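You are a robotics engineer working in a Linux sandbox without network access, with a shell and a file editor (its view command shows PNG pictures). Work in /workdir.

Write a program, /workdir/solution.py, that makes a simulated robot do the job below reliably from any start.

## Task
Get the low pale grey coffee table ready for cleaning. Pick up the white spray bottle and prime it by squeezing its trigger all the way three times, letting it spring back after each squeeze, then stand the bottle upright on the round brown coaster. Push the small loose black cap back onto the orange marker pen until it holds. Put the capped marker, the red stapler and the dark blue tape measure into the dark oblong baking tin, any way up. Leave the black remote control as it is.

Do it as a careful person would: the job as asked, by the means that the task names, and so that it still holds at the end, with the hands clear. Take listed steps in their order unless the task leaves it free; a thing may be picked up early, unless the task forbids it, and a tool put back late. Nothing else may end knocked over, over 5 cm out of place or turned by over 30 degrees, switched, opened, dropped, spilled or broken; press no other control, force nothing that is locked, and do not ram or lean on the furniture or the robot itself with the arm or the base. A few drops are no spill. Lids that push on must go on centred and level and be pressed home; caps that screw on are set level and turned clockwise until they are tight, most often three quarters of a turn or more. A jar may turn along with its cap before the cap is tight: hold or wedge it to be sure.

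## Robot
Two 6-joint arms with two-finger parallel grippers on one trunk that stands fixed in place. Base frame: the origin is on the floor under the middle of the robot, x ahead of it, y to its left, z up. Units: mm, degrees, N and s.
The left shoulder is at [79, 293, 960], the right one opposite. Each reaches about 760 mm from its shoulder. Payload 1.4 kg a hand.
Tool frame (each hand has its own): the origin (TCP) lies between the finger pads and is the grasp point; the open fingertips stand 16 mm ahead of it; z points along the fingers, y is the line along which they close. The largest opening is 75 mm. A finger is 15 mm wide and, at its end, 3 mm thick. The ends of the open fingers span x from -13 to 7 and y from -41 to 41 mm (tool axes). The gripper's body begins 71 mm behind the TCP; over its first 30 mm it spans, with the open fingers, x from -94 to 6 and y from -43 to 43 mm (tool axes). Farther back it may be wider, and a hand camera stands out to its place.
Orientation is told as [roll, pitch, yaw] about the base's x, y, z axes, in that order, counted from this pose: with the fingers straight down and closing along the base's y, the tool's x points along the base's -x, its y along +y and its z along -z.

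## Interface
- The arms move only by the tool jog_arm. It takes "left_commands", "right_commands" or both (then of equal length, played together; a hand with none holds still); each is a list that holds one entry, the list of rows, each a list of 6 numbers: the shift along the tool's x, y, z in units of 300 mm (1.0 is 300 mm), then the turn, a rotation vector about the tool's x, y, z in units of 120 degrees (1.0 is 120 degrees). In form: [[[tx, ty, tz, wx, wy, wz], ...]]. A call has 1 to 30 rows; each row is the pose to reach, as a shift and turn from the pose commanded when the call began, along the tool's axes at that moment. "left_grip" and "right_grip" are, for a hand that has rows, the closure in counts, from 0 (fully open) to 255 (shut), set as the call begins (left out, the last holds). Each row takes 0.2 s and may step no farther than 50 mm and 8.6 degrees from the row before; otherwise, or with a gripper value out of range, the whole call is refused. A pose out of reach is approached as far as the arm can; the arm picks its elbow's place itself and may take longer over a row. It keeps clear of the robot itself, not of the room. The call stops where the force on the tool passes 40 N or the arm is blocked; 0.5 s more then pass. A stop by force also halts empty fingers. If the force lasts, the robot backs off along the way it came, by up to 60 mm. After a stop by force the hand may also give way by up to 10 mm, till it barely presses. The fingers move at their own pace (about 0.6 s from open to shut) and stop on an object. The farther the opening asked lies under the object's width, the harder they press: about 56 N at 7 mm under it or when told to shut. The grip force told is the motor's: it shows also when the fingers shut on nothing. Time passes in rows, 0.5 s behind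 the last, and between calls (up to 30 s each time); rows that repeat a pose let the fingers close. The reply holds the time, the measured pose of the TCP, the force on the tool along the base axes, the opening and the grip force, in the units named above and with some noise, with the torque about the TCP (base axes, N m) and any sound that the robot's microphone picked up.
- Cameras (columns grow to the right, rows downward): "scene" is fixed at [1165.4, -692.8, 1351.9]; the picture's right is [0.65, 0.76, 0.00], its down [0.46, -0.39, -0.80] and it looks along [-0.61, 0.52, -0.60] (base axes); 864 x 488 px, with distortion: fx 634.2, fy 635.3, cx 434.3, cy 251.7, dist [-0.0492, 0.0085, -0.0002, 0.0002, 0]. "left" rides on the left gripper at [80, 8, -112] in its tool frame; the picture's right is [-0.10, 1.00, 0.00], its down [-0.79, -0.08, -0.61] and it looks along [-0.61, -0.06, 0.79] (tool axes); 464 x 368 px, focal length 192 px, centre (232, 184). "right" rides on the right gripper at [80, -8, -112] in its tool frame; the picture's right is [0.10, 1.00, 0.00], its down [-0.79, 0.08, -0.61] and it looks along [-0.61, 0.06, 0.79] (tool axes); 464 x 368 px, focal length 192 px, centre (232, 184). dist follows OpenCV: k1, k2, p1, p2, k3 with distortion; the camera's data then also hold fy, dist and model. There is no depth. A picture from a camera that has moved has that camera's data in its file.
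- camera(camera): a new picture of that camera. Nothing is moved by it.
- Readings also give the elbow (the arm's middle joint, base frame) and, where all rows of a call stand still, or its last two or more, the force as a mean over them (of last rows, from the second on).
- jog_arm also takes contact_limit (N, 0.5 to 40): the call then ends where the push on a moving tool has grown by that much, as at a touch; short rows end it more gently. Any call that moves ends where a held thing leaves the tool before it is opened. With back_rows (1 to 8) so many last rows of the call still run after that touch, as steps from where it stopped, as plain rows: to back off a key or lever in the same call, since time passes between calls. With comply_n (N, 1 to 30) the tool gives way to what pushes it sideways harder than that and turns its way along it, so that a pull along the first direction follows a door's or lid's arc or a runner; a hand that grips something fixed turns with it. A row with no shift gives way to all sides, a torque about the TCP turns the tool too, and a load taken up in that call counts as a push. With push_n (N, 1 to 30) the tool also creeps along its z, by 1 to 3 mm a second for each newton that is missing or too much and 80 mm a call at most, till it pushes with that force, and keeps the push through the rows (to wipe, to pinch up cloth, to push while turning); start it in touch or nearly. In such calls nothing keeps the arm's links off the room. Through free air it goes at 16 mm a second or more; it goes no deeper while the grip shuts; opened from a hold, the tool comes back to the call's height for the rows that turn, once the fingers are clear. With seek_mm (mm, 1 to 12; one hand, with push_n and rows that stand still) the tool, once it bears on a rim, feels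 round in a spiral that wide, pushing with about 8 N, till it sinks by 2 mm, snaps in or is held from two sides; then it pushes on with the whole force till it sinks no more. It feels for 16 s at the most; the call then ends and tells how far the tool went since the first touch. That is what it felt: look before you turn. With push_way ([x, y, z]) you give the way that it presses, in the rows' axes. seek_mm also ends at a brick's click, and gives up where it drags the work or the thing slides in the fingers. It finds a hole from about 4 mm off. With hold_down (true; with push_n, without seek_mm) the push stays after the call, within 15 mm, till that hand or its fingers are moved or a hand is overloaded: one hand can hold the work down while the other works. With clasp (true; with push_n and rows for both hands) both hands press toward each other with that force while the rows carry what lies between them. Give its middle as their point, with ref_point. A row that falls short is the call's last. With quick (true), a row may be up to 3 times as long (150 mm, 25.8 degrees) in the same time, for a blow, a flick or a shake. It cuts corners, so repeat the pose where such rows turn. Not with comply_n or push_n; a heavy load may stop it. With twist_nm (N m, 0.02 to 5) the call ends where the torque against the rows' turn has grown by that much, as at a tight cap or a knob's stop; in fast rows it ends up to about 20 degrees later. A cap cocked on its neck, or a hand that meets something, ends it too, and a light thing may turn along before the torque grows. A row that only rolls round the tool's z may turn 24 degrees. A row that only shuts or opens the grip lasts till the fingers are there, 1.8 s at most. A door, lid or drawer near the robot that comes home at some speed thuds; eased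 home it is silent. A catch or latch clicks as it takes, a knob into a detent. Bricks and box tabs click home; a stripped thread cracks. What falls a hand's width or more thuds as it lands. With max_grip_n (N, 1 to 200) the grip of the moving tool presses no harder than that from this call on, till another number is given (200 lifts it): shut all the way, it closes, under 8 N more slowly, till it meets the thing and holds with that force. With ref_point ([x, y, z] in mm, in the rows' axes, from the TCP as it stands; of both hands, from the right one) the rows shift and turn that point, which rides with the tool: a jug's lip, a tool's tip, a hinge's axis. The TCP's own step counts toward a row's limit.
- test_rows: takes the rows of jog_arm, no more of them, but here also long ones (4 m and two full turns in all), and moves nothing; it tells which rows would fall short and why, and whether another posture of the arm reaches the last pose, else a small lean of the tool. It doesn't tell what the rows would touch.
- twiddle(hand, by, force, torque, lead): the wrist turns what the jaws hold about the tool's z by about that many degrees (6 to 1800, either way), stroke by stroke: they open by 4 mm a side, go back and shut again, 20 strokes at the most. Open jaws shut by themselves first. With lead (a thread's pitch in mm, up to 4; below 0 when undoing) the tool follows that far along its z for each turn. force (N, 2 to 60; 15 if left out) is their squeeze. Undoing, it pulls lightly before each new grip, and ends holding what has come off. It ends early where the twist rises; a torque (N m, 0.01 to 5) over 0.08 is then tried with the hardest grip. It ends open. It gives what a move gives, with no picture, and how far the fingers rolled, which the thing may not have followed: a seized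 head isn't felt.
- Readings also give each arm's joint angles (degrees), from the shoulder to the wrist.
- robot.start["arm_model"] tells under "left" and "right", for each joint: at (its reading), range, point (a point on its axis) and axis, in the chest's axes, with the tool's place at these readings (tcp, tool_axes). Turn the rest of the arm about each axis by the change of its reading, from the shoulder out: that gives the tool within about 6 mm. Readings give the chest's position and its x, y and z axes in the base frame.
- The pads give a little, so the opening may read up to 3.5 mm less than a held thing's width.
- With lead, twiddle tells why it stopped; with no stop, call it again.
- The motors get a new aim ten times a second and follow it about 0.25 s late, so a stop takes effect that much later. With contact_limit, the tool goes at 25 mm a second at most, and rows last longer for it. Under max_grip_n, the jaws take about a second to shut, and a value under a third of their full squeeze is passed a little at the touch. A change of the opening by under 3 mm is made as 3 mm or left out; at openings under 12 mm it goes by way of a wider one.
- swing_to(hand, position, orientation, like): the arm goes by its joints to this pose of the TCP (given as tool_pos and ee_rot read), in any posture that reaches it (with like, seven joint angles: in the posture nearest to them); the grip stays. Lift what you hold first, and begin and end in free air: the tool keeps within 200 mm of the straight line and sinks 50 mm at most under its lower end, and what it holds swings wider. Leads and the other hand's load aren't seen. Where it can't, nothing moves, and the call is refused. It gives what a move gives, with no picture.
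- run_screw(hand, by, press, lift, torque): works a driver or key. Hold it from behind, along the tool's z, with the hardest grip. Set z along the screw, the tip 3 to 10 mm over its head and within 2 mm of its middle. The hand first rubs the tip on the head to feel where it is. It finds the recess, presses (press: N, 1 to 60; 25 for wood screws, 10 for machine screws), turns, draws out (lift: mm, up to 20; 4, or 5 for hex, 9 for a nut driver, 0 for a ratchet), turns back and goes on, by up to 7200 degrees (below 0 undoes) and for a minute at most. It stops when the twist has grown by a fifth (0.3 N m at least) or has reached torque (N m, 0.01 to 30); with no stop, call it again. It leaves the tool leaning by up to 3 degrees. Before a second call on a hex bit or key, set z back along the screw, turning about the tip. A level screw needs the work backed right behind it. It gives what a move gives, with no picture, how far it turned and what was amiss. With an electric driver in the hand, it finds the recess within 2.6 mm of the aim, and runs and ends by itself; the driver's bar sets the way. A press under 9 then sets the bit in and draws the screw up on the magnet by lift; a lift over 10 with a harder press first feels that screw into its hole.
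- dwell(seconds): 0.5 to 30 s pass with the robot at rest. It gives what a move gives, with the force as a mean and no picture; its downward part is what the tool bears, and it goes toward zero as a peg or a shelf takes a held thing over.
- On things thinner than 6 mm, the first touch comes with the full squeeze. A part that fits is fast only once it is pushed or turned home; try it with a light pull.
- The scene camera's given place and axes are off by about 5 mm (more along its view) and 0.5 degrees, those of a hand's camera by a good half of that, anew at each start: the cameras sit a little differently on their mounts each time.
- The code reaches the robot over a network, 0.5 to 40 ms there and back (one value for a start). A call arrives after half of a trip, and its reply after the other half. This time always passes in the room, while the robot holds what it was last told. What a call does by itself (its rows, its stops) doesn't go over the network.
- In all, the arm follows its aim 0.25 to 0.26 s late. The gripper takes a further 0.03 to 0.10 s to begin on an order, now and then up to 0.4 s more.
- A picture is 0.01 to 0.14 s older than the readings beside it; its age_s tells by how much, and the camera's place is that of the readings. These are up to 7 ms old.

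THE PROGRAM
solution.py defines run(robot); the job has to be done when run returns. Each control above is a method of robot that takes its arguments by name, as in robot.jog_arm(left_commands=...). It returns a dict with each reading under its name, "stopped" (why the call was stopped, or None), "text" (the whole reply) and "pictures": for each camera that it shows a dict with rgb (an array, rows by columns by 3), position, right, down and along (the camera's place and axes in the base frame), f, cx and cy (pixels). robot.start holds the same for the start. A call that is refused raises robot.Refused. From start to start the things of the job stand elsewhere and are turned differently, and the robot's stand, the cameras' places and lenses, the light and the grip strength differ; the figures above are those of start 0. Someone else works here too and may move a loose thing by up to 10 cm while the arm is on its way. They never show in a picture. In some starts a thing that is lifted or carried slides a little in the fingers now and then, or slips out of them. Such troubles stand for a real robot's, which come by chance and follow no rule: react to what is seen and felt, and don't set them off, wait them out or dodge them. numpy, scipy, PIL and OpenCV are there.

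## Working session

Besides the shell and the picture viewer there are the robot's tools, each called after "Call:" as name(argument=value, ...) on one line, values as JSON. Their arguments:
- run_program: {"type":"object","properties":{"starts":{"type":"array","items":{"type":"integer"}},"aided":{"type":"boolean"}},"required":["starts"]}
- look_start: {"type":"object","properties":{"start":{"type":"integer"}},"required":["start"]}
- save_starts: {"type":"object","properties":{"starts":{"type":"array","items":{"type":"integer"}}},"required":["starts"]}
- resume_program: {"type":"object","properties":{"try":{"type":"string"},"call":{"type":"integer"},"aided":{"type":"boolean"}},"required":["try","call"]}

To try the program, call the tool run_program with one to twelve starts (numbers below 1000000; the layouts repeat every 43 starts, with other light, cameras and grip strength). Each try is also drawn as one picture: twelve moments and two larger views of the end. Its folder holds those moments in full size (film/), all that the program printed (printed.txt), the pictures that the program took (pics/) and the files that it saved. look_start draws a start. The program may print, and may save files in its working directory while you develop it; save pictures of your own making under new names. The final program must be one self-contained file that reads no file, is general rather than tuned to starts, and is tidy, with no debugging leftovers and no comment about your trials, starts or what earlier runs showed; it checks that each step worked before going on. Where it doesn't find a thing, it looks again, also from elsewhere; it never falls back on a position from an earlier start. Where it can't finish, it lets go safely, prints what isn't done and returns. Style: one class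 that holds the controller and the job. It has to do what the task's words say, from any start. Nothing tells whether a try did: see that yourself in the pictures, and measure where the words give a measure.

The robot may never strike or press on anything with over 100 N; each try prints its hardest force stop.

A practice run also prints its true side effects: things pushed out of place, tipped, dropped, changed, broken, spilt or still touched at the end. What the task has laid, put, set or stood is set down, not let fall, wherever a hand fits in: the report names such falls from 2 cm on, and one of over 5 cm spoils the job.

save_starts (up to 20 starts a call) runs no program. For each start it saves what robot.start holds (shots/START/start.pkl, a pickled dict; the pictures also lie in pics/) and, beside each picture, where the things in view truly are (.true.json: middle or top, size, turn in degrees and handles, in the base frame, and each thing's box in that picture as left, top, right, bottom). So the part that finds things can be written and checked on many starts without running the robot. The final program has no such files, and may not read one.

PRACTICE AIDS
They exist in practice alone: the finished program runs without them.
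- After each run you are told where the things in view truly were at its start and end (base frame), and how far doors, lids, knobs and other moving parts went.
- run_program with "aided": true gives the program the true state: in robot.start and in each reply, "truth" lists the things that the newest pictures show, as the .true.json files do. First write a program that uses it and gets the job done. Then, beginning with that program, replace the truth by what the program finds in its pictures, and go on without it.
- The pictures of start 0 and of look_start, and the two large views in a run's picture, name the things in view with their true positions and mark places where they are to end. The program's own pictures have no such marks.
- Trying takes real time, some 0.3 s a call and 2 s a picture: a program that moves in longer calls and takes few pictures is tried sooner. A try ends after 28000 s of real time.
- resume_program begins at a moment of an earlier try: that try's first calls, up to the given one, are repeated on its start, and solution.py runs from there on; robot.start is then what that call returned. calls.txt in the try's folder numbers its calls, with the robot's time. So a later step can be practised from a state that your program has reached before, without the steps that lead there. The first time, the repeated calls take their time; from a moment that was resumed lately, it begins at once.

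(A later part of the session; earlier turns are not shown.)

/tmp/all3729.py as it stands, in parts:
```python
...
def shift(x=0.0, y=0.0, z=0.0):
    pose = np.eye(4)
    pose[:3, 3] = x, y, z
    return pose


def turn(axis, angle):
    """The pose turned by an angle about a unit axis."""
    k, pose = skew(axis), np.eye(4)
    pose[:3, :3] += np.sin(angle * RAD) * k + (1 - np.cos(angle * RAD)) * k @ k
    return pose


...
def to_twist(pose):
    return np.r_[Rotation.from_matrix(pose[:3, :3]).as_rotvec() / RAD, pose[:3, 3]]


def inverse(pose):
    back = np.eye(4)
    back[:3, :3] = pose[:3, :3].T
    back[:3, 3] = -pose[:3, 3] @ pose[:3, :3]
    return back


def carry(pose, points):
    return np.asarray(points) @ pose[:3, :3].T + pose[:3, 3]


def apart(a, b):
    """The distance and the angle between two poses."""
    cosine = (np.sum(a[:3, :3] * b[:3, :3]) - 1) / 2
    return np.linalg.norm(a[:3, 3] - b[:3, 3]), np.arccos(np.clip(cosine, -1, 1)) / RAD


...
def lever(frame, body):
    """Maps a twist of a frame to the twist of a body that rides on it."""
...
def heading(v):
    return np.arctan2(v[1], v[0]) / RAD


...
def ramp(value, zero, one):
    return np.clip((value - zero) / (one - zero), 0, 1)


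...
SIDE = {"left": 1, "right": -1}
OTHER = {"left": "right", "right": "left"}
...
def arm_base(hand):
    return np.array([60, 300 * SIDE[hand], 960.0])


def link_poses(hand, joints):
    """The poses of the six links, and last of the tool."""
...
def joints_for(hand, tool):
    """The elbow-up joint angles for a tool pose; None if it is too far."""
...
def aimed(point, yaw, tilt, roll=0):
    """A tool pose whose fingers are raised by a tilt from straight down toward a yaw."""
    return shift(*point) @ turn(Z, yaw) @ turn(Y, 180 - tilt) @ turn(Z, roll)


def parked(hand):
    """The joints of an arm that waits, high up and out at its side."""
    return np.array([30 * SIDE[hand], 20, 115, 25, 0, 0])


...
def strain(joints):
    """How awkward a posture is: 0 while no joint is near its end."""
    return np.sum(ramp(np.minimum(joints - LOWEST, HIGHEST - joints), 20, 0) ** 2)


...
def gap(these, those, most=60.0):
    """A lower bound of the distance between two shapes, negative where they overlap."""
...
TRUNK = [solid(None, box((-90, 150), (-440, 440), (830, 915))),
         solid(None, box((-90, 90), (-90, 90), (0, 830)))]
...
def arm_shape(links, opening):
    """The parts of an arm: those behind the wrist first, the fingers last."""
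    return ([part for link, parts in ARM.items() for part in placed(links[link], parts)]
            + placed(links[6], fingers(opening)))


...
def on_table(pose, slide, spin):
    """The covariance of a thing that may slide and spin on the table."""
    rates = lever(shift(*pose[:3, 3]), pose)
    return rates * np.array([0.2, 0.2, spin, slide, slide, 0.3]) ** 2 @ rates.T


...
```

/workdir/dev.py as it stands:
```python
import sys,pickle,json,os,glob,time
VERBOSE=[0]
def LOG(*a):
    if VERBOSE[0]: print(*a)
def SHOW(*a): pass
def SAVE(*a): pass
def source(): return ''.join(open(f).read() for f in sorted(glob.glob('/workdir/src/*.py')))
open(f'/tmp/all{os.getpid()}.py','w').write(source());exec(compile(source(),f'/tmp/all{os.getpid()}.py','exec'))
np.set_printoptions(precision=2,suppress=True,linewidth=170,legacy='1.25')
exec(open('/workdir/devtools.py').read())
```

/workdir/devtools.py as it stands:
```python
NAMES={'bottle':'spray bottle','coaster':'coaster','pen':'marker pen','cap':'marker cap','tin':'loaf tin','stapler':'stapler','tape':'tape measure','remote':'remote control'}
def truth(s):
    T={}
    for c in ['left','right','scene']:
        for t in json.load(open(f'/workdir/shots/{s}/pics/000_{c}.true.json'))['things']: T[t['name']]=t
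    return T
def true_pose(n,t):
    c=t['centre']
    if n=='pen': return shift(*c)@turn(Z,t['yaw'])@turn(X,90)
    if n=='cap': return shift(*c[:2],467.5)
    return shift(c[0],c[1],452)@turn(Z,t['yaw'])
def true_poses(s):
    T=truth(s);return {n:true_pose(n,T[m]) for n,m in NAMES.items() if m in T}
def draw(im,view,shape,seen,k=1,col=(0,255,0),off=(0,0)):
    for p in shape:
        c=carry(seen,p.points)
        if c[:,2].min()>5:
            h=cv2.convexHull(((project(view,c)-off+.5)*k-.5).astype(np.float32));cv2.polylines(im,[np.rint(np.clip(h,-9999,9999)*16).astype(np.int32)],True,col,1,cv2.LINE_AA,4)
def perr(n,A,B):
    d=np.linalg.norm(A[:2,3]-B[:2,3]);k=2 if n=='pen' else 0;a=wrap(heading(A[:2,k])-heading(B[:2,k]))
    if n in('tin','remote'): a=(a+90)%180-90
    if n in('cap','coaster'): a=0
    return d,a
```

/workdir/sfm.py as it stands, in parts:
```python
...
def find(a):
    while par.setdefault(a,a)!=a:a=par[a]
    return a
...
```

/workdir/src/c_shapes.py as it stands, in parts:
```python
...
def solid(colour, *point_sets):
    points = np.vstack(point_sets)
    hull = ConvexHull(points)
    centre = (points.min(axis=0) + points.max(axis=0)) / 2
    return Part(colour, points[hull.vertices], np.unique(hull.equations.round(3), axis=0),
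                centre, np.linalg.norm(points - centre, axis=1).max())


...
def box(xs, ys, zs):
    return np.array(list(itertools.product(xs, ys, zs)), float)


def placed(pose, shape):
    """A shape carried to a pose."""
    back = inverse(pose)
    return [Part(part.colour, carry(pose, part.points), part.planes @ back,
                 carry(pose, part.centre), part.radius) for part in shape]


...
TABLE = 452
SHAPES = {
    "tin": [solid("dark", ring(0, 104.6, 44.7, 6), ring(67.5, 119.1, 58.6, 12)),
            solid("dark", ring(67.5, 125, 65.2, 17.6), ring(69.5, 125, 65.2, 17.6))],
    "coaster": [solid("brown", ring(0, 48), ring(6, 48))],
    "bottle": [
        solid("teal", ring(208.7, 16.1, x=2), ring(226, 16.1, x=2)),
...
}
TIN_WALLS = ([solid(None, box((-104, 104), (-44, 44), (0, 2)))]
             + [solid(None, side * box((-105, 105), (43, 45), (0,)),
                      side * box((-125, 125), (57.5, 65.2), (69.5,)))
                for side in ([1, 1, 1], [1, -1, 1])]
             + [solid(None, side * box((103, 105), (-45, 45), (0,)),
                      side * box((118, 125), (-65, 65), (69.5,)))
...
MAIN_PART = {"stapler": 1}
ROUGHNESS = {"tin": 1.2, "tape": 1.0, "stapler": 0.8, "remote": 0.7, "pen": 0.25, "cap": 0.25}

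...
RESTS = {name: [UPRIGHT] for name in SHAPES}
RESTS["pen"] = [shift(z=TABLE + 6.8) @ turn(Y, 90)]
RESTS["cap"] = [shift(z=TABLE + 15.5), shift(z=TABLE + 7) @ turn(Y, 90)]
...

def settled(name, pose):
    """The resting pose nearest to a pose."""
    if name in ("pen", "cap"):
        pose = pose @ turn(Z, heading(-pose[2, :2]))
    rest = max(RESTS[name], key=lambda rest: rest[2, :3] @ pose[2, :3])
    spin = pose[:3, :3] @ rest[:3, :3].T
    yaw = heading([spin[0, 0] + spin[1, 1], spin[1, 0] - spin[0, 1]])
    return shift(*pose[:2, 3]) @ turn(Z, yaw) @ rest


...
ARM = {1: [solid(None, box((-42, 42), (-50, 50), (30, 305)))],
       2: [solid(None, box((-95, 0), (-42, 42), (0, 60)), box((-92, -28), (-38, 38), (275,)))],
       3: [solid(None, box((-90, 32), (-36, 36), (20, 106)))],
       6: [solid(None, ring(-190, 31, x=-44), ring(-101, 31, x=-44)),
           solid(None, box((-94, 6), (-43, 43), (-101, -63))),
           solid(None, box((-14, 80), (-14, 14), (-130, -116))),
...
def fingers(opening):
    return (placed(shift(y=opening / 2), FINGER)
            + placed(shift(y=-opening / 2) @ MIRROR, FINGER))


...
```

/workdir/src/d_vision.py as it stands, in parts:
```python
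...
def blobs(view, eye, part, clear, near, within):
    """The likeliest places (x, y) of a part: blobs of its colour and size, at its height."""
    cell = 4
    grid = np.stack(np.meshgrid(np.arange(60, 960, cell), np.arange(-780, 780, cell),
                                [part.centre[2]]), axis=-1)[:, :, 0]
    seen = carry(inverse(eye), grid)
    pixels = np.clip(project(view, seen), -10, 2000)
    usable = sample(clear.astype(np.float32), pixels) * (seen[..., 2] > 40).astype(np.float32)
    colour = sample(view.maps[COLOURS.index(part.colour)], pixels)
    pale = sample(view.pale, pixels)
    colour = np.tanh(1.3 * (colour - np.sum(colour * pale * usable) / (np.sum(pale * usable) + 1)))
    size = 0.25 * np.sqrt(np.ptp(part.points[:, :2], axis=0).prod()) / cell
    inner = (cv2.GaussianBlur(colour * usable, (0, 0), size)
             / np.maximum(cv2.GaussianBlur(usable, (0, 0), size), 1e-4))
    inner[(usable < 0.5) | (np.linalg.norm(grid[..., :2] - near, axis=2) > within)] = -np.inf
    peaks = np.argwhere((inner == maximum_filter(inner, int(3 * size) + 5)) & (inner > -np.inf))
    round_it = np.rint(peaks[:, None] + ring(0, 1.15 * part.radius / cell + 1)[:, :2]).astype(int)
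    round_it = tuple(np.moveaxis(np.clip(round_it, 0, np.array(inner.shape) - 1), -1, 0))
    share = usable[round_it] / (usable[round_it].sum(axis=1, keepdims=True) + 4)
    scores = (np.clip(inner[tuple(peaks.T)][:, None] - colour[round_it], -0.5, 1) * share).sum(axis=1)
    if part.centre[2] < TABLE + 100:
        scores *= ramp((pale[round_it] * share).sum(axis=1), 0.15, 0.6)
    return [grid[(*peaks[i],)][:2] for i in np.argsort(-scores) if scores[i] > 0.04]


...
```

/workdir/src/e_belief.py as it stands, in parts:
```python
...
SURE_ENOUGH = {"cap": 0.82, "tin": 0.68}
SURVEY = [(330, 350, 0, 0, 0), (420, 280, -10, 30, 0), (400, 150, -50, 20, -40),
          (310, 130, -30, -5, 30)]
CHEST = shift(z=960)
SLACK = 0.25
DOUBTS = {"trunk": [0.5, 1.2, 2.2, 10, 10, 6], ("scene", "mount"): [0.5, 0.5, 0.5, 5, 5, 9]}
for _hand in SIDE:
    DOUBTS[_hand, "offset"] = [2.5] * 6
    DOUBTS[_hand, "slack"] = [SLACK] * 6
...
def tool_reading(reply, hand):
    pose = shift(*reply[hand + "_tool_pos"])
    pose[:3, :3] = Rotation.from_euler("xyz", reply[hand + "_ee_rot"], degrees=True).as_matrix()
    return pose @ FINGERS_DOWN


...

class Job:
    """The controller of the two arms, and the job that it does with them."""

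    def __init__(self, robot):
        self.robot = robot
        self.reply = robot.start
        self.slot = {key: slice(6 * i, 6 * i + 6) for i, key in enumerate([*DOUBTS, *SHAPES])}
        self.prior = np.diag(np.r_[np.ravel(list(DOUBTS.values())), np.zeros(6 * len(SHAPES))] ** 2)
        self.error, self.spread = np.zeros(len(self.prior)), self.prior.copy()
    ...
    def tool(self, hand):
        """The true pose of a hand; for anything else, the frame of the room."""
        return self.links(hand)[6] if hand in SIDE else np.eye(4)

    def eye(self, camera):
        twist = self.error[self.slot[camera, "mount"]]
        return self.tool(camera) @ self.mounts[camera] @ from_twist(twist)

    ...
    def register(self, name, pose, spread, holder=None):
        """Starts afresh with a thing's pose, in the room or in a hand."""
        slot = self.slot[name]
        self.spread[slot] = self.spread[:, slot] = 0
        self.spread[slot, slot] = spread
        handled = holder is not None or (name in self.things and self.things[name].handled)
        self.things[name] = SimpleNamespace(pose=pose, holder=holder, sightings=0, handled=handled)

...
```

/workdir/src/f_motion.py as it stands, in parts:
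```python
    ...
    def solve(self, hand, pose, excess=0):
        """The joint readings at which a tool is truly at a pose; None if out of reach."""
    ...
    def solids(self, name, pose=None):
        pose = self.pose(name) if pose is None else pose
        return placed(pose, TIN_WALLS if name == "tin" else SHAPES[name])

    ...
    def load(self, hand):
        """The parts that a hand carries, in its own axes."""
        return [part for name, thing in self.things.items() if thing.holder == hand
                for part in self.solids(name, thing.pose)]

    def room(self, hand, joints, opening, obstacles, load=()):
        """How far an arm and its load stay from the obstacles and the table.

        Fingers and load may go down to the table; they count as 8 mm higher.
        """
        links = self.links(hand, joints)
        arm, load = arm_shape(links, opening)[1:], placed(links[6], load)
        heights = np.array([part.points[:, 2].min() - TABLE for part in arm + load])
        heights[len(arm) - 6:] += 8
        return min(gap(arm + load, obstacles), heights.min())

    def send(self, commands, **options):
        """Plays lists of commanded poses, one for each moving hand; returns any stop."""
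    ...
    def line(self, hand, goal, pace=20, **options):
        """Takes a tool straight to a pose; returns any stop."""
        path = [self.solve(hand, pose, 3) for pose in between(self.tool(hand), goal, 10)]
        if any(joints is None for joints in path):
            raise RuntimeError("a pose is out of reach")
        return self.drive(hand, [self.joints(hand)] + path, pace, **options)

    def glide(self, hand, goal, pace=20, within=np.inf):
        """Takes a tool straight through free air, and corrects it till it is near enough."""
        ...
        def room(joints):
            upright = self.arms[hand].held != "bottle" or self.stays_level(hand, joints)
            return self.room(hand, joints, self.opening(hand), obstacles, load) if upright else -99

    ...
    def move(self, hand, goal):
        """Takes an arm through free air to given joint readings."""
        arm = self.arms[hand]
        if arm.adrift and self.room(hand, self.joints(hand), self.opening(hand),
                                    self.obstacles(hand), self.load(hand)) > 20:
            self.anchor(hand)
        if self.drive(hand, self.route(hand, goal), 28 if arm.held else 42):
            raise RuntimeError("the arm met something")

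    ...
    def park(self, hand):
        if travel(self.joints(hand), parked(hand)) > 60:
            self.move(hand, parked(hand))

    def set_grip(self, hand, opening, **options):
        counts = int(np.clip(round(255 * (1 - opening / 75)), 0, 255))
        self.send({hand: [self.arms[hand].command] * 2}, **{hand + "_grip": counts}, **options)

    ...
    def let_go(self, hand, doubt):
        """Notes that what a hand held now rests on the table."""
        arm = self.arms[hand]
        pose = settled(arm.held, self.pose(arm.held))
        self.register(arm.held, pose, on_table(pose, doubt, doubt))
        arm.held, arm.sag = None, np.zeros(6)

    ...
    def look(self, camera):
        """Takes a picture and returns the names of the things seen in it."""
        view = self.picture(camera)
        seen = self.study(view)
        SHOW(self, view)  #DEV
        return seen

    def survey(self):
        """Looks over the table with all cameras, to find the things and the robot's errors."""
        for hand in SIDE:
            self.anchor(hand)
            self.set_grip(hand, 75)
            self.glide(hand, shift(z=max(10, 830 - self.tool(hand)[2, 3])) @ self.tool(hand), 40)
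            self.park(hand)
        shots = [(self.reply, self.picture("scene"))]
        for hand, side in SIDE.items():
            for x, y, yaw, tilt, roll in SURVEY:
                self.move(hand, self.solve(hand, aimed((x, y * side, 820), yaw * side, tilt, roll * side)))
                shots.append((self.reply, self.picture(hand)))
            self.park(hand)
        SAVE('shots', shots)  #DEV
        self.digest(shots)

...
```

```bash
cd /workdir; cat > /tmp/t1.py <<'E'
import sys;sys.path.insert(0,'/workdir')
from dev import *
from scipy.optimize import nnls
def dist(a,b):
    D=(a.points[:,None]-b.points[None]).reshape(-1,3)
    w,_=nnls(np.vstack([D.T,np.full(len(D),1e4)]),np.r_[0,0,0,1e4],maxiter=10000);w/=w.sum()
    W=w.reshape(len(a.points),-1)
    return np.linalg.norm(w@D),W.sum(1)@a.points,W.sum(0)@b.points
N=['up','fore','wr','motor','body','brk','cam','t','m','f','t','m','f']
R=[]
for op,A,B,q in pickle.load(open('runs/014_start0/b.pkl','rb')):
    a=arm_shape(np.array(link_poses('left',joints_for('left',A))),op);b=arm_shape(np.array(link_poses('right',joints_for('right',B))),op)
    r=min(((*dist(x,y),N[i],N[k]) for i,x in enumerate(a) for k,y in enumerate(b) if np.linalg.norm(x.centre-y.centre)-x.radius-y.radius<50),key=lambda r:r[0])
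    R.append((round(r[0]),op,r[3],r[4],carry(inverse(A),r[1]).round().astype(int).tolist(),carry(inverse(B),r[2]).round().astype(int).tolist()))
R.sort()
print([r[0] for r in R])
for r in R[::3]: print(*r)
E
python /tmp/t1.py
```

```text
[0, 0, 0, 0, 0, 0, 0, 0, 0, 0, 0, 0, 0, 0, 0, 0, 0, 0, 0, 0, 0, 0, 0, 0, 0, 0, 0, 0, 0, 0, 0, 0, 0, 0, 0, 0, 0, 0, 0, 0, 0, 0, 0, 0, 0, 0, 0, 0, 0, 0, 0, 0, 0, 0, 0, 0, 0, 0, 0, 0, 0, 0, 0, 0, 0, 0, 0, 0, 0, 0, 0, 0, 0, 0, 0, 0, 0, 0, 0, 0, 0, 0, 0, 0, 0, 0, 0, 0, 0, 0, 0, 0, 0, 0, 0, 0, 0, 0, 0, 0, 0, 0, 0, 0, 0, 0, 0, 0, 0, 0, 0, 0, 0, 0, 0, 0, 0, 0, 0, 0, 0, 0, 0, 0, 0, 0, 0, 0, 0, 0, 0, 0, 0, 0, 1, 1, 2, 3, 3, 4, 4, 7]
0 14 body body [-87, -43, -66] [-2, 42, -99]
0 14 body body [-64, 43, -86] [-26, 43, -63]
0 14 body body [-32, 43, -83] [-16, 30, -63]
0 14 body body [-22, -40, -75] [-82, 24, -70]
0 14 body body [6, -43, -63] [-57, -43, -72]
0 14 body f [-15, -43, -79] [-14, 24, -57]
0 14 body m [-94, -41, -87] [-27, -7, -20]
0 14 body m [-20, -20, -63] [8, 20, -38]
0 14 body wr [-81, -43, -99] [-48, 65, -136]
0 14 brk wr [80, -9, -124] [-67, 30, -142]
0 14 cam cam [81, 12, -110] [85, 2, -131]
0 14 f body [-91, -30, -71] [-55, -25, -63]
0 14 f body [-60, -24, -56] [-27, 35, -80]
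0 14 f f [-39, -12, -38] [8, 15, -71]
0 14 f t [-25, -20, -38] [-1, 13, -9]
0 14 fore wr [31, -41, -284] [-103, -68, -202]
0 14 m m [-19, 13, -34] [-15, 7, -12]
0 14 motor body [-59, -24, -167] [-94, 42, -63]
0 14 motor wr [-57, -25, -130] [-77, 91, -164]
0 14 t m [-12, 12, 4] [5, 7, -28]
0 14 wr body [-97, -16, -135] [-94, 43, -85]
0 14 wr body [-77, 88, -171] [-24, 43, -68]
0 14 wr body [-68, 69, -139] [-94, -21, -98]
0 14 wr body [-39, 79, -134] [-39, 43, -101]
0 14 wr body [-18, -36, -139] [-73, -42, -65]
0 14 wr brk [-77, 1, -135] [64, 14, -124]
0 14 wr cam [-63, 18, -151] [88, 10, -137]
0 14 wr fore [-85, 87, -163] [-104, -1, -251]
0 14 wr motor [-24, -93, -149] [-54, 27, -148]
0 14 wr wr [-124, -34, -138] [-71, -76, -148]
0 14 wr wr [-87, 79, -147] [-132, 12, -198]
0 14 wr wr [-61, 89, -143] [-52, 56, -161]
0 14 wr wr [-42, 90, -148] [-56, 40, -173]
0 14 wr wr [-16, -82, -185] [-57, 47, -153]
0 70 body body [-61, 26, -63] [-94, 26, -89]
0 70 body f [-61, 30, -86] [-32, 53, -51]
0 70 f body [-55, 53, -68] [-42, 21, -66]
0 70 f brk [-72, 58, -65] [38, 14, -118]
0 70 f f [-45, 39, -41] [2, 56, -71]
0 70 f m [-82, 51, -63] [-34, 38, -23]
0 70 m f [-38, 51, -38] [-65, 52, -49]
0 70 t f [-12, 42, -10] [-30, 57, -59]
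0 70 wr cam [-83, 42, -185] [82, 22, -109]
0 70 wr motor [-87, 87, -159] [-26, 25, -160]
0 70 wr wr [-79, 88, -135] [-72, -76, -170]
1 70 wr body [-48, 90, -134] [-94, 43, -75]
3 14 wr fore [-88, 87, -136] [-71, 16, -220]
7 70 wr m [-55, 89, -134] [-30, 44, -17]
```

```bash
cd /workdir; cat > /tmp/t2.py <<'E'
import sys;sys.path.insert(0,'/workdir')
from dev import *
N=['up','fore','wr','motor','body','brk','cam','t','m','f','t','m','f']
R=[]
for op,A,B,q in pickle.load(open('runs/014_start0/b.pkl','rb')):
    a=arm_shape(np.array(link_poses('left',joints_for('left',A))),op);b=arm_shape(np.array(link_poses('right',joints_for('right',B))),op)
    r=min(((gap([x],[y]),N[i],N[k]) for i,x in enumerate(a) for k,y in enumerate(b)),key=lambda r:r[0])
    R.append((round(r[0]),op,r[1],r[2],round(apart(A,B)[0])))
R.sort();print(R)
A=aimed((430,0,760),-40,0,0);B=aimed((430,0,760),60,55,0)@shift(z=-57)
a=arm_shape(np.array(link_poses('left',joints_for('left',A))),14);b=arm_shape(np.array(link_poses('right',joints_for('right',B))),14)
print(min(((gap([x],[y]),N[i],N[k]) for i,x in enumerate(a) for k,y in enumerate(b)),key=lambda r:r[0]))
E
python /tmp/t2.py
```

```text
[(-56, 14, 'body', 'body', 30), (-48, 14, 'body', 'f', 31), (-47, 14, 'body', 'brk', 31), (-47, 14, 'brk', 'body', 56), (-45, 14, 'body', 'body', 40), (-43, 14, 'body', 'brk', 26), (-42, 70, 'f', 'body', 2), (-41, 14, 'body', 'body', 82), (-41, 14, 'brk', 'body', 50), (-40, 14, 'body', 'body', 76), (-40, 70, 'f', 'f', 81), (-36, 14, 'body', 'body', 59), (-36, 14, 'wr', 'wr', 102), (-36, 70, 'f', 'body', 55), (-36, 70, 'f', 'body', 123), (-35, 14, 'body', 'body', 73), (-35, 70, 'body', 'f', 107), (-34, 70, 'body', 'f', 111), (-33, 14, 'body', 'brk', 33), (-33, 14, 'body', 'f', 54), (-32, 14, 'body', 'body', 132), (-32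, 14, 'brk', 'f', 57), (-32, 70, 'f', 'f', 39), (-31, 14, 'f', 'body', 57), (-31, 70, 'body', 'body', 126), (-31, 70, 'f', 'f', 68), (-31, 70, 'motor', 'cam', 59), (-30, 14, 'body', 'body', 125), (-30, 14, 'body', 'f', 37), (-30, 14, 'f', 'body', 20), (-30, 70, 'wr', 'wr', 111), (-29, 14, 'body', 'f', 53), (-29, 14, 'wr', 'wr', 89), (-28, 14, 'body', 'body', 40), (-28, 14, 'wr', 'body', 100), (-28, 14, 'wr', 'wr', 118), (-28, 70, 'f', 'body', 71), (-28, 70, 'f', 'f', 108), (-28, 70, 'f', 'f', 125), (-27, 14, 'body', 't', 101), (-27, 14, 'f', 'body', 24), (-27, 70, 'motor', 'cam', 62), (-27, 70, 'wr', 'brk', 107), (-26, 14, 'body', 'body', 42), (-26, 14, 'body', 'body', 66), (-26, 14, 'body', 'f', 50), (-26, 14, 'cam', 'wr', 47), (-26, 14, 'wr', 'body', 72), (-25, 14, 'body', 'f', 32), (-25, 14, 'body', 'm', 64), (-25, 14, 'cam', 'body', 100), (-24, 14, 'body', 'body', 70), (-24, 14, 'wr', 'body', 100), (-24, 70, 'body', 'f', 52), (-24, 70, 'f', 'f', 82), (-23, 14, 'body', 'body', 11), (-23, 14, 'wr', 'cam', 57), (-23, 14, 'wr', 'cam', 126), (-22, 14, 'body', 'body', 126), (-22, 14, 'cam', 'wr', 99), (-22, 14, 'wr', 'wr', 102), (-22, 70, 'body', 'body', 121), (-21, 14, 'body', 'body', 65), (-21, 14, 'body', 'f', 114), (-21, 14, 'cam', 'wr', 15), (-21, 70, 'f', 'f', 93), (-20, 70, 'body', 'brk', 83), (-20, 70, 'body', 'f', 77), (-19, 14, 'body', 'body', 64), (-19, 14, 'body', 'body', 77), (-19, 14, 'wr', 'body', 92), (-19, 14, 'wr', 'brk', 71), (-19, 14, 'wr', 'fore', 106), (-19, 14, 'wr', 'wr', 87), (-19, 14, 'wr', 'wr', 121), (-18, 14, 'body', 'wr', 90), (-18, 14, 'wr', 'body', 97), (-18, 14, 'wr', 'body', 98), (-18, 14, 'wr', 'body', 134), (-18, 14, 'wr', 'fore', 59), (-18, 70, 'wr', 'body', 61), (-18, 70, 'wr', 'body', 95), (-17, 14, 'wr', 'body', 129), (-17, 14, 'wr',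 'wr', 79), (-17, 14, 'wr', 'wr', 112), (-17, 14, 'wr', 'wr', 159), (-17, 70, 'm', 'body', 82), (-17, 70, 'm', 'f', 79), (-17, 70, 'wr', 'wr', 125), (-16, 14, 'body', 'body', 58), (-16, 14, 'fore', 'wr', 84), (-16, 14, 'wr', 'body', 69), (-16, 14, 'wr', 'cam', 44), (-16, 14, 'wr', 'wr', 113), (-15, 14, 'body', 'wr', 106), (-15, 14, 'wr', 'body', 133), (-15, 14, 'wr', 'body', 160), (-15, 14, 'wr', 'wr', 92), (-15, 14, 'wr', 'wr', 126), (-15, 70, 'wr', 'body', 108), (-14, 14, 'fore', 'wr', 77), (-14, 14, 'wr', 'wr', 87), (-14, 14, 'wr', 'wr', 101), (-13, 70, 'wr', 'f', 117), (-12, 14, 'body', 'm', 67), (-12, 14, 'brk', 'body', 40), (-12, 14, 'fore', 'cam', 158), (-12, 14, 'fore', 'wr', 127), (-12, 14, 'wr', 'body', 147), (-12, 70, 'wr', 'f', 114), (-11, 14, 'wr', 'body', 79), (-11, 14, 'wr', 'wr', 118), (-11, 70, 'wr', 'wr', 107), (-10, 14, 'body', 'f', 120), (-10, 14, 'body', 'm', 79), (-10, 14, 'wr', 'body', 153), (-10, 14, 'wr', 'wr', 67), (-10, 14, 'wr', 'wr', 108), (-10, 14, 'wr', 'wr', 120), (-10, 14, 'wr', 'wr', 134), (-10, 70, 'wr', 'f', 144), (-9, 14, 'wr', 'fore', 166), (-9, 70, 'wr', 'm', 192), (-8, 14, 'fore', 'wr', 174), (-8, 14, 'wr', 'wr', 109), (-8, 14, 'wr', 'wr', 111), (-7, 14, 't', 'body', 119), (-7, 14, 'wr', 'fore', 147), (-6, 14, 'wr', 'body', 99), (-5, 14, 'wr', 'body', 215), (-4, 14, 'fore', 'wr', 133), (-3, 14, 'wr', 'fore', 145), (-3, 70, 'wr', 'wr', 169), (-2, 14, 'wr', 'brk', 153), (-2, 70, 'wr', 'body', 178), (0, 14, 'wr', 'body', 185), (1, 14, 'wr', 'fore', 62), (1, 14, 'wr', 'fore', 181), (3, 14, 'wr', 'fore', 129), (3, 14, 'wr', 'fore', 203), (4, 14, 'fore', 'wr', 128), (4, 70, 'wr', 'm', 163)]
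(-5.503249488450621, 'body', 'm')
```

```bash
cd /workdir; cp -r src /tmp/src_bak0; cat > src/cc_grips.py <<'E'
# Grips are poses of a tool in a thing's axes. For each way that a thing rests:
# where the pads go (x, y, height), the hand's headings, the width there, a cost.

Grip = namedtuple("Grip", "pose width opening cost")
ALONG, ACROSS, ROUND = (0, 180), (90, 270), range(0, 360, 20)
HEAD_WIDTH = 25
PADS = {
    ("bottle", 0): [((0, 0, 254), ALONG, HEAD_WIDTH, 0), ((-14, 0, 256), ALONG, HEAD_WIDTH, 0.4),
                    ((14, 0, 252), ALONG, HEAD_WIDTH, 0.4), ((2, 0, 193), ROUND, 26, 1)],
    ("stapler", 0): [((0, 0, 44), ALONG, 35.5, 0), ((-22, 0, 48), ALONG, 35.5, 0.5),
                     ((22, 0, 41), ALONG, 35.5, 0.5)],
    ("tape", 0): [((0, 0, 44), ALONG, 31, 0), ((-14, 0, 44), ALONG, 31, 0.5),
                  ((14, 0, 44), ALONG, 31, 0.5)],
    ("pen", 0): [((x, 0, 7), ALONG, 13.6, abs(x) / 100) for x in (-46, -20, 10)],
    ("marker", 0): [((x, 0, 7), ALONG, 13.6, abs(x) / 100) for x in (-40, -20, 0, 20)],
    ("cap", 0): [((0, 0, 25), ROUND, 14, 0)],
}


def lowest(shape):
    return min(part.points[:, 2].min() for part in shape)


def hand_shape(pose, opening):
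    return placed(pose, ARM[6] + fingers(opening))


@functools.cache
def grips(name, rest):
    """The grips on a thing that rests in a given way."""
    resting, found = RESTS[name][rest], []
    thing = placed(resting, SHAPES[name])
    for (x, y, height), yaws, width, cost in PADS.get((name, rest), []):
        for yaw, tilt, spare in itertools.product(yaws, range(-30, 71, 10), (28, 16)):
            pose, opening = aimed((x, y, TABLE + height), yaw, tilt), min(width + spare, 75)
            pose[2, 3] += max(0, TABLE + 1.5 - lowest(placed(pose, fingers(opening))[::3]))
            hands = [hand_shape(pose @ shift(z=-back), opening) for back in (0, 20, 40)]
            hands.append(hand_shape(pose, width + 8))
            if lowest(hands[0][:4]) > TABLE + 6 and min(gap(hand, thing) for hand in hands) > 1.5:
                found.append(Grip(inverse(resting) @ pose, width, opening,
                                  cost + (tilt / 60) ** 2 + (28 - spare) / 15))
    return found


# Where the things go in the tin (x, y, yaw), so that all three have room.

SLOTS = {"marker": (-24, -24, 0), "stapler": (-24, 13, 0), "tape": (78, 0, 90)}


@functools.cache
def berths(name, corner):
    """The poses of a thing in the tin's axes and their costs, for one mirror image of the slots."""
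    x, y, yaw = SLOTS[name]
    found = []
    for flip, lean, dip, nudge in itertools.product(
            (0, 180), (0, 10, -10, 20, -20), (0, 7, -7), (0, 7, -7)):
        pose = turn(Z, yaw + flip) @ turn(X, lean) @ turn(Y, dip) @ RESTS[name][0]
        points = np.vstack([part.points for part in placed(pose, SHAPES[name])])
        low, high = points.min(axis=0), points.max(axis=0)
        place = np.multiply((x, y + nudge), corner) - (low + high)[:2] / 2
        found.append((abs(lean) / 15 + abs(dip) / 7 + abs(nudge) / 20, shift(*place, 2 - low[2]) @ pose))
    return found


E
python - <<'E'
import re
def sub(f,a,b,n=1):
    s=open(f).read();assert a in s,(f,a);open(f,'w').write(s.replace(a,b) if n==0 else s.replace(a,b,n))
sub('src/c_shapes.py','''TIN_WALLS = ([solid(None, box((-104, 104), (-44, 44), (0, 2)))]
             + [solid(None, side * box((-105, 105), (43, 45), (0,)),
                      side * box((-125, 125), (57.5, 65.2), (69.5,)))
                for side in ([1, 1, 1], [1, -1, 1])]
''','''CAP_HOME = shift(z=57.1)
SHAPES["marker"] = [SHAPES["pen"][0], placed(CAP_HOME, SHAPES["cap"])[0]._replace(colour=None)]
TIN_WALLS = ([solid(None, side * box((-105, 105), (43, 45), (0,)),
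                    side * box((-125, 125), (57.5, 65.2), (69.5,)))
              for side in ([1, 1, 1], [1, -1, 1])]
''')
sub('src/c_shapes.py','''RESTS["pen"] = [shift''','''RESTS["pen"] = RESTS["marker"] = [shift''')
sub('src/c_shapes.py','''"remote": 0.7, "pen": 0.25, "cap": 0.25}''','''"remote": 0.7, "pen": 0.25, "cap": 0.25,
             "marker": 0.25}''')
sub('src/c_shapes.py','''def settled(name, pose):
    """The resting pose nearest to a pose."""
    if name in ("pen", "cap"):
        pose = pose @ turn(Z, heading(-pose[2, :2]))
    rest = max(RESTS[name], key=lambda rest: rest[2, :3] @ pose[2, :3])
''','''def way_of_resting(name, pose):
    return int(np.argmax([rest[2, :3] @ pose[2, :3] for rest in RESTS[name]]))


def settled(name, pose):
    """The resting pose nearest to a pose."""
    if name in ("pen", "cap", "marker"):
        pose = pose @ turn(Z, heading(-pose[2, :2]))
    rest = RESTS[name][way_of_resting(name, pose)]
''')
sub('src/d_vision.py','np.arange(60, 960, cell), np.arange(-780, 780, cell)','np.arange(100, 840, cell), np.arange(-720, 720, cell)')
sub('src/e_belief.py','''SURVEY = [(330, 350, 0, 0, 0), (420, 280, -10, 30, 0), (400, 150, -50, 20, -40),''','''SURVEY = [(330, 350, 0, 0, 0), (440, 280, -10, 12, 0), (400, 150, -50, 8, -40),''')
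E
cat > /tmp/t1.py <<'E'
import sys;sys.path.insert(0,'/workdir')
from dev import *
for n,r in PADS:
    t=time.time();G=grips(n,r);print(n,len(G),round(time.time()-t,1),sorted({round(np.degrees(np.arcsin(-(RESTS[n][r]@g.pose)[2,0]))) for g in G}))
G=[g for g in grips('bottle',0) if g.width==26];print(sorted({(round(heading(g.pose[:2,2])),round(np.degrees(np.arcsin(-g.pose[2,0])))) for g in G}))
E
python /tmp/t1.py
```

```text
bottle 130 1.1 [-30, -20, -10, 0, 10, 20, 30, 40, 50, 60, 70]
stapler 120 0.2 [-30, -20, -10, 0, 10, 20, 30, 40, 50, 60]
tape 120 0.1 [-30, -20, -10, 0, 10, 20, 30, 40, 50, 60]
pen 108 0.1 [-30, -20, -10, 0, 10, 20, 30, 40, 50]
marker 144 0.2 [-30, -20, -10, 0, 10, 20, 30, 40, 50]
cap 324 0.3 [-30, -20, -10, 0, 10, 20, 30, 40, 50]
[]
```

```bash
cd /workdir; cat > /tmp/t1.py <<'E'
import sys;sys.path.insert(0,'/workdir')
from dev import *
B=SHAPES['bottle']
for yaw in (0,40,90,140,180):
  for tilt in (50,70):
    for op in (34,42,54):
        H=hand_shape(aimed((2,0,193),yaw,tilt),op)
        print(yaw,tilt,op,min((round(gap([h],[b]),1),i,k) for i,h in enumerate(H) for k,b in enumerate(B)),end=' | ')
    print()
E
python /tmp/t1.py
```

```text
0 50 34 (-27.6, 1, 2) | 0 50 42 (-27.6, 1, 2) | 0 50 54 (-27.6, 1, 2) | 
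0 70 34 (-16.3, 1, 2) | 0 70 42 (-16.3, 1, 2) | 0 70 54 (-16.3, 1, 2) | 
40 50 34 (-21.5, 6, 5) | 40 50 42 (-19.1, 1, 5) | 40 50 54 (-19.1, 1, 5) | 
40 70 34 (-18.8, 6, 5) | 40 70 42 (-19.4, 6, 2) | 40 70 54 (-15.6, 6, 2) | 
90 50 34 (-17.8, 8, 6) | 90 50 42 (-18.7, 8, 6) | 90 50 54 (-15.8, 6, 5) | 
90 70 34 (-6.4, 8, 6) | 90 70 42 (-6.4, 8, 6) | 90 70 54 (-6.4, 8, 6) | 
140 50 34 (-18.3, 9, 6) | 140 50 42 (-14.3, 9, 6) | 140 50 54 (-8.3, 9, 6) | 
140 70 34 (-18.3, 8, 6) | 140 70 42 (-14.3, 8, 6) | 140 70 54 (-8.3, 8, 6) | 
180 50 34 (-4.6, 1, 5) | 180 50 42 (-4.6, 1, 5) | 180 50 54 (-4.6, 1, 5) | 
180 70 34 (1.0, 4, 0) | 180 70 42 (5.0, 4, 0) | 180 70 54 (10.0, 1, 5) | 
```

```bash
cd /workdir; cat > src/g_handling.py <<'E'
    # Planning. A purpose is a function that tells what it costs to do a step
    # with a given hand and grip; what can't be done costs infinitely much.

    def effort(self, hand, pose, opening, obstacles=None, load=()):
        """What it costs to work at a pose and to draw back from it."""
        postures = [self.solve(hand, pose, -2), self.solve(hand, pose @ shift(z=-STAND_OFF), -2),
                    self.solve(hand, shift(z=25) @ pose)]
        if any(joints is None for joints in postures):
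            return np.inf
        cost = strain(postures[0]) + strain(postures[1])
        if obstacles is not None:
            room = min(self.room(hand, postures[0], opening, obstacles, load, 16),
                       self.room(hand, postures[1], opening, obstacles, (), 16) - 4)
            cost += 3 * ramp(room, 16, 1) ** 2 if room > 1 else np.inf
        return cost

    def takes(self, name, pose, purpose):
        """The cheapest way to take a thing at a pose: the cost, the hand and the grip."""
        obstacles = self.obstacles(name, *SIDE)
        options = [(grip.cost + self.effort(hand, pose @ grip.pose, grip.opening), hand, grip)
                   for hand, arm in self.arms.items() if arm.held in (None, name)
                   for grip in grips(name, way_of_resting(name, pose))]
        return cheapest(options, lambda hand, grip: grip.cost + self.effort(
            hand, pose @ grip.pose, grip.opening, obstacles) + purpose(hand, grip))

    def lays(self, hand, grip, name, places, *onto):
        """The cheapest of the places (cost, pose) to lay a thing at: the cost and the pose."""
        obstacles, load = self.obstacles(name, *SIDE, *onto), self.solids(name, inverse(grip.pose))
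        opening = grip.width + RELEASE
        options = [(cost + self.effort(hand, pose @ grip.pose, opening), cost, pose) for cost, pose in places]
        return cheapest(options, lambda cost, pose: cost + self.effort(
            hand, pose @ grip.pose, opening, obstacles, load))[::2]

    def spots(self, name):
        """Free places on the table, among the things that were first found there."""
        others = self.obstacles(name, *SIDE)
        grid = box(np.arange(200, 720, 30), np.arange(-480, 481, 30), (0,))
        grid = grid[(grid[:, :2] @ self.field[:, :2].T + self.field[:, 2]).max(axis=1) < 10]
        poses = [shift(*place) @ turn(Z, yaw) @ RESTS[name][0]
                 for place in grid for yaw in range(0, 1 if name == "cap" else 360, 20)]
        poses = [poses[i] for i in self.random.permutation(len(poses))[:1200]]
        return [pose for pose in poses if gap(self.solids(name, pose), others, 25) >= 25]

    def waypoint(self, hand, name, purpose):
        """Where to lay a held thing so that a hand can take it for a purpose, or
        failing that, well within reach."""
        grip, here = self.hold(hand), self.pose(name)[:2, 3]
        options = [(self.effort(hand, pose @ grip.pose, 0) + np.linalg.norm(pose[:2, 3] - here) / 300, pose)
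                   for pose in self.spots(name)]
        cost, pose = cheapest(options, lambda pose: (
            self.lays(hand, grip, name, [(0, pose)])[0] + self.takes(name, pose, purpose)[0]), 25, 250)
        if cost == np.inf:
            cost, pose = self.lays(hand, grip, name, [
                (np.linalg.norm(pose[:2, 3] - MIDDLE) / 40, pose) for _, pose in options])
        if cost == np.inf:
            raise RuntimeError(f"no free place for the {name}")
        return pose

    # Taking and laying down.

    def hold(self, hand):
        """The grip that a hand has on its load."""
        arm = self.arms[hand]
        return Grip(inverse(self.things[arm.held].pose), arm.width, 0, 0)

    def loosen(self, name):
        """Allows for a thing's having moved on the table, or slid in the fingers."""
        thing = self.things[name]
        if thing.holder:
            rates = lever(np.eye(4), thing.pose)
            self.register(name, thing.pose, rates * SLIDING**2 @ rates.T, thing.holder)
        else:
            self.register(name, settled(name, thing.pose), on_table(settled(name, thing.pose), 10, 5))

    def confirm(self, camera, name):
        """Looks at a thing; raises unless it is about where it was taken to be."""
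        before = self.pose(name)
        if name not in self.look(camera):
            self.find(name)
            raise RuntimeError(f"the {name} was not where it had been")
        distance, angle = apart(before, self.pose(name))
        if distance > 25 or angle > 15:
            raise RuntimeError(f"the {name} has been moved")

    def take(self, name, hand, grip):
        self.park(OTHER[hand])
        self.set_grip(hand, grip.opening)
        self.move(hand, self.pose(name) @ grip.pose @ shift(z=-STAND_OFF))
        self.loosen(name)
        self.confirm(hand, name)
        self.glide(hand, self.pose(name) @ grip.pose @ shift(z=-38), 12, 3)
        self.confirm(hand, name)
        self.glide(hand, self.pose(name) @ grip.pose @ shift(z=-18), 8, 1.5)
        self.line(hand, self.pose(name) @ grip.pose, 5, contact_limit=14)
        held = inverse(self.tool(hand)) @ self.pose(name)
        LOG('take', name, hand, 'off', to_twist(held @ grip.pose), 'grip', to_twist(grip.pose).round())  #DEV
        if apart(held, inverse(grip.pose))[0] > 7:
            raise RuntimeError(f"the fingers didn't get round the {name}")
        self.things[name].handled = True
        self.set_grip(hand, 0)
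        LOG('width', self.opening(hand), grip.width, self.reply[hand+'_grip_force'])  #DEV
        if abs(self.opening(hand) + 1 - grip.width) > 5:
            self.set_grip(hand, grip.opening)
            raise RuntimeError(f"the fingers missed the {name}")
        held = shift(y=-held[1, 3]) @ held
        self.register(name, held, np.zeros((6, 6)), hand)
        self.loosen(name)
        self.arms[hand].held, self.arms[hand].width = name, self.opening(hand)
        self.glide(hand, shift(z=25) @ self.tool(hand), 8)
        self.look(hand)

    def lay(self, hand, target, base=None):
        """Sets a held thing down at a pose, which is given in the axes of a base if there is one."""
        arm, name = self.arms[hand], self.arms[hand].held

        def above(height):
            frame = self.pose(base) if base else np.eye(4)
            return shift(z=height) @ frame @ target @ inverse(self.things[name].pose)

        self.park(OTHER[hand])
        self.move(hand, above(85 if base == "tin" else 25))
        self.loosen(name)
        if base:
            self.loosen(base)
            self.confirm(hand, base)
        else:
            self.look(hand)
        self.glide(hand, above(12), 10, 3)
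        self.line(hand, above(-4), 5, contact_limit=14)
        LOG('lay', name, hand, 'off', to_twist(inverse(above(0)) @ self.tool(hand)))  #DEV
        if self.tool(hand)[2, 3] > above(18)[2, 3]:
            raise RuntimeError(f"the {name} met something on its way down")
        arm.sag = np.zeros(6)
        self.send({hand: [tool_reading(self.reply, hand)] * 2})
        self.let_go(hand, 6)
        self.set_grip(hand, arm.width + RELEASE)
        self.glide(hand, self.tool(hand) @ shift(z=-STAND_OFF), 12)

    def ready(self, name, purpose):
        """Shifts a thing on the table till a hand can take it for a purpose; returns hand and grip."""
        for _ in range(4):
            holder = self.things[name].holder
            if holder:
                self.lay(holder, self.waypoint(holder, name, purpose))
                self.look(holder)
            cost, *choice = self.takes(name, self.pose(name), purpose)
            LOG('ready', name, round(cost,2))  #DEV
            if cost < np.inf:
                return choice
            cost, *choice = self.takes(name, self.pose(name), lambda hand, grip: 0)
            if cost == np.inf:
                break
            self.take(name, *choice)
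        raise RuntimeError(f"no way to get hold of the {name}")

    def fetch(self, name, purpose):
        """Gets a thing into a hand in a way that serves a purpose; returns the hand."""
        holder = self.things[name].holder
        if not holder or purpose(holder, self.hold(holder)) == np.inf:
            self.take(name, *self.ready(name, purpose))
        return self.things[name].holder

E
python - <<'E'
def sub(f,a,b,n=1):
    s=open(f).read();assert a in s,(f,a);open(f,'w').write(s.replace(a,b) if n==0 else s.replace(a,b,n))
sub('src/f_motion.py','''    def room(self, hand, joints, opening, obstacles, load=()):
        """How far an arm and its load stay from the obstacles and the table.

        Fingers and load may go down to the table; they count as 8 mm higher.
        """''','''    def room(self, hand, joints, opening, obstacles, load=(), credit=8):
        """How far an arm and its load stay from the obstacles and the table.

        Fingers and load may go down to the table; they count as higher by a credit.
        """''')
sub('src/f_motion.py','heights[len(arm) - 6:] += 8','heights[len(arm) - 6:] += credit')
sub('src/f_motion.py','''        """Takes an arm through free air to given joint readings."""
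        arm = self.arms[hand]
''','''        """Takes an arm through free air to a pose, or to given joint readings."""
        arm = self.arms[hand]
        goal = self.solve(hand, goal, 2) if goal.ndim == 2 else goal
        if goal is None:
            raise RuntimeError("a pose is out of reach")
''')
sub('src/f_motion.py','''self.move(hand, self.solve(hand, aimed((x, y * side, 820), yaw * side, tilt, roll * side)))''','''self.move(hand, aimed((x, y * side, 820), yaw * side, tilt, roll * side))''')
sub('src/e_belief.py','''CHEST = shift(z=960)
''','''CHEST = shift(z=960)
MIDDLE = np.array([360, 0])
STAND_OFF, RELEASE = 75, 14
SLIDING = np.array([1, 5, 1.5, 3, 0.4, 3])
''')
sub('src/e_belief.py','''class Job:''','''def cheapest(options, judge, enough=6, most=80):
    """Judges options (rough cost, details) in turn till enough of them will do.

    Returns the best with its true cost, which is infinite if none will do.
    """
    found = []
    for rough, *details in sorted(options, key=lambda option: option[0])[:most]:
        if rough == np.inf or len(found) == enough:
            break
        cost = judge(*details)
        if cost < np.inf:
            found.append((cost, *details))
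    return min(found, key=lambda option: option[0], default=(np.inf, None, None))


class Job:''')
E
cat > off.py <<'E'
from dev import *
class Fake:
    Refused=KeyError
    def __init__(s,n): s.start=pickle.load(open(f'/workdir/shots/{n}/start.pkl','rb'))
def setjoints(j,hand,q):
    s=-SIDE[hand];j.reply=dict(j.reply);j.reply[hand+'_joint angles']=[s*q[0],q[1],0,q[2],q[3],s*q[4]+90,s*q[5]]
def world(n):
    j=Job(Fake(n));T=true_poses(n)
    for k,p in T.items(): j.register(k,settled(k,p),on_table(p,1,1))
    for h in SIDE: setjoints(j,h,parked(h))
    j.field=ConvexHull([p[:2,3] for p in T.values()]).equations
    return j
E
cat > /tmp/t1.py <<'E'
import sys;sys.path.insert(0,'/workdir')
from off import *
for n in range(30):
    j=world(n);t=time.time();o=[]
    for name in ('bottle','pen','cap','stapler','tape'):
        if name not in j.things: o.append(name+' ?');continue
        c=[j.takes(name,j.pose(name),lambda h,g:0 if h==H else np.inf)[0] for H in SIDE]
        o.append('%s %.1f/%.1f'%(name[:3],*c))
    print(n,' '.join(o).replace('inf','-'),round(time.time()-t,1))
E
python /tmp/t1.py
```

```text
0 bot 0.4/- pen -/0.2 cap 0.2/0.0 sta -/0.0 tap 0.0/- 2.7
1 bot -/- pen -/0.2 cap 0.1/0.0 sta -/0.0 tap 0.0/- 0.8
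2 bot 0.1/- pen 0.3/0.4 cap 0.0/1.0 sta -/0.0 tap 0.0/- 0.9
3 bot 0.0/0.0 pen 0.3/- cap -/- sta -/- tap -/0.0 0.7
4 bot -/- pen -/0.2 cap 0.0/0.0 sta -/0.0 tap 0.2/- 0.8
5 bot 0.1/1.4 pen -/0.5 cap -/- sta -/0.0 tap -/- 1.1
6 bot -/- pen 4.0/0.2 cap 0.0/0.0 sta 1.7/0.0 tap 0.0/- 0.8
7 bot 0.2/- pen 1.5/0.3 cap 0.1/0.1 sta -/0.0 tap 0.0/- 0.9
8 bot 0.4/- pen 1.6/0.1 cap 0.1/0.1 sta -/0.0 tap 0.0/- 1.0
9 bot 0.2/- pen 0.6/0.5 cap 0.0/0.2 sta -/0.0 tap 0.0/- 0.9
10 bot 0.1/0.7 pen 2.2/0.1 cap 0.0/0.0 sta -/0.0 tap 1.1/- 0.9
11 bot -/0.3 pen -/0.6 cap -/0.0 sta -/0.0 tap 0.0/- 0.9
12 bot 0.1/- pen -/0.8 cap -/0.0 sta -/0.5 tap 0.0/- 0.9
13 bot 0.5/0.0 pen 0.3/- cap -/- sta 0.2/- tap -/0.0 0.7
14 bot 1.0/- pen -/0.1 cap -/0.0 sta -/0.0 tap 0.0/0.1 0.8
15 bot 0.2/- pen -/0.1 cap 0.0/0.0 sta -/0.0 tap 0.0/- 0.8
16 bot 0.1/- pen -/0.2 cap 0.0/0.0 sta -/0.0 tap 0.0/- 1.0
17 bot 0.7/1.4 pen -/0.5 cap -/0.1 sta -/0.2 tap 3.8/- 0.9
18 bot 0.2/- pen -/0.4 cap 0.0/0.1 sta -/0.0 tap 1.1/- 0.9
19 bot 0.1/0.7 pen -/0.2 cap 0.5/0.0 sta -/0.0 tap 0.2/- 0.9
20 bot -/0.4 pen -/0.2 cap -/0.0 sta -/0.0 tap 1.2/0.5 0.9
21 bot 0.2/- pen 0.9/0.2 cap 0.0/0.0 sta -/0.0 tap 0.0/- 1.0
22 bot 0.4/- pen -/0.2 cap 0.1/0.0 sta -/0.0 tap 0.0/- 0.9
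23 bot 0.8/- pen -/0.1 cap 0.2/0.0 sta -/0.0 tap 0.0/- 0.9
24 bot -/0.0 pen -/0.1 cap -/0.0 sta -/0.0 tap 0.1/- 0.9
25 bot 1.1/0.1 pen -/0.5 cap -/0.0 sta -/0.5 tap 0.0/- 0.9
26 bot -/0.4 pen -/0.1 cap -/0.0 sta -/0.0 tap 0.0/0.0 0.9
27 bot 0.0/- pen -/0.1 cap 0.0/0.0 sta -/0.0 tap 0.0/- 1.0
28 bot -/0.0 pen -/0.1 cap -/0.0 sta -/0.0 tap 0.1/0.0 0.9
29 bot 0.0/- pen 0.6/0.4 cap 0.0/0.1 sta -/0.0 tap 0.0/- 0.9
```

```bash
cd /workdir; cat > /tmp/t1.py <<'E'
import sys;sys.path.insert(0,'/workdir')
from off import *
for n,name,h in ((1,'bottle','left'),(4,'bottle','left'),(6,'bottle','left'),(3,'cap','left'),(5,'cap','right'),(13,'cap','left'),(5,'tape','left'),(17,'tape','left')):
    j=world(n);P=j.pose(name);d=P[:3,3]-arm_base(h);print(n,name,P[:2,3],'dist',np.hypot(*d[:2]).round(),'rad',round(heading(d)),'yaw',round(heading(P[:2,0])))
    o=[]
    for g in grips(name,0):
        if j.effort(h,P@g.pose,g.opening)<np.inf:
            ob={k:j.solids(k) for k in j.things if k!=name};ob['trunk']=TRUNK
            r=min((round(j.room(h,j.solve(h,P@g.pose@shift(z=-b)),g.opening,v,(),16)),k,b) for k,v in ob.items() for b in (0,75))
            o.append((r,round(g.cost,1),g.opening))
    print(len(o),sorted(o,reverse=True)[:4])
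E
python /tmp/t1.py
```

```text
1 bottle [663. 106.] dist 633.0 rad -18 yaw 90
0 []
4 bottle [699. 135.] dist 660.0 rad -14 yaw 83
0 []
6 bottle [685. 166.] dist 639.0 rad -12 yaw 59
0 []
3 cap [596.  50.] dist 591.0 rad -25 yaw -180
0 []
5 cap [ 231. -100.] dist 263.0 rad 49 yaw -180
184 [((12, 'stapler', 0), 0.9, 30), ((12, 'stapler', 0), 0.1, 42), ((3, 'tin', 0), 0.9, 30), ((0, 'tin', 0), 0.1, 42)]
13 cap [602.  50.] dist 597.0 rad -25 yaw -180
0 []
5 tape [325. 207.] dist 281.0 rad -19 yaw 161
40 [((-2, 'tin', 0), 1.1, 47), ((-4, 'tin', 0), 1.6, 47), ((-5, 'trunk', 75), 1.6, 47), ((-5, 'tin', 0), 1.4, 47)]
17 tape [377. 124.] dist 363.0 rad -29 yaw 164
36 [((3, 'trunk', 75), 1.7, 47), ((2, 'tin', 0), 1.6, 47), ((2, 'tin', 0), 1.3, 47), ((2, 'tin', 0), 1.2, 47)]
```

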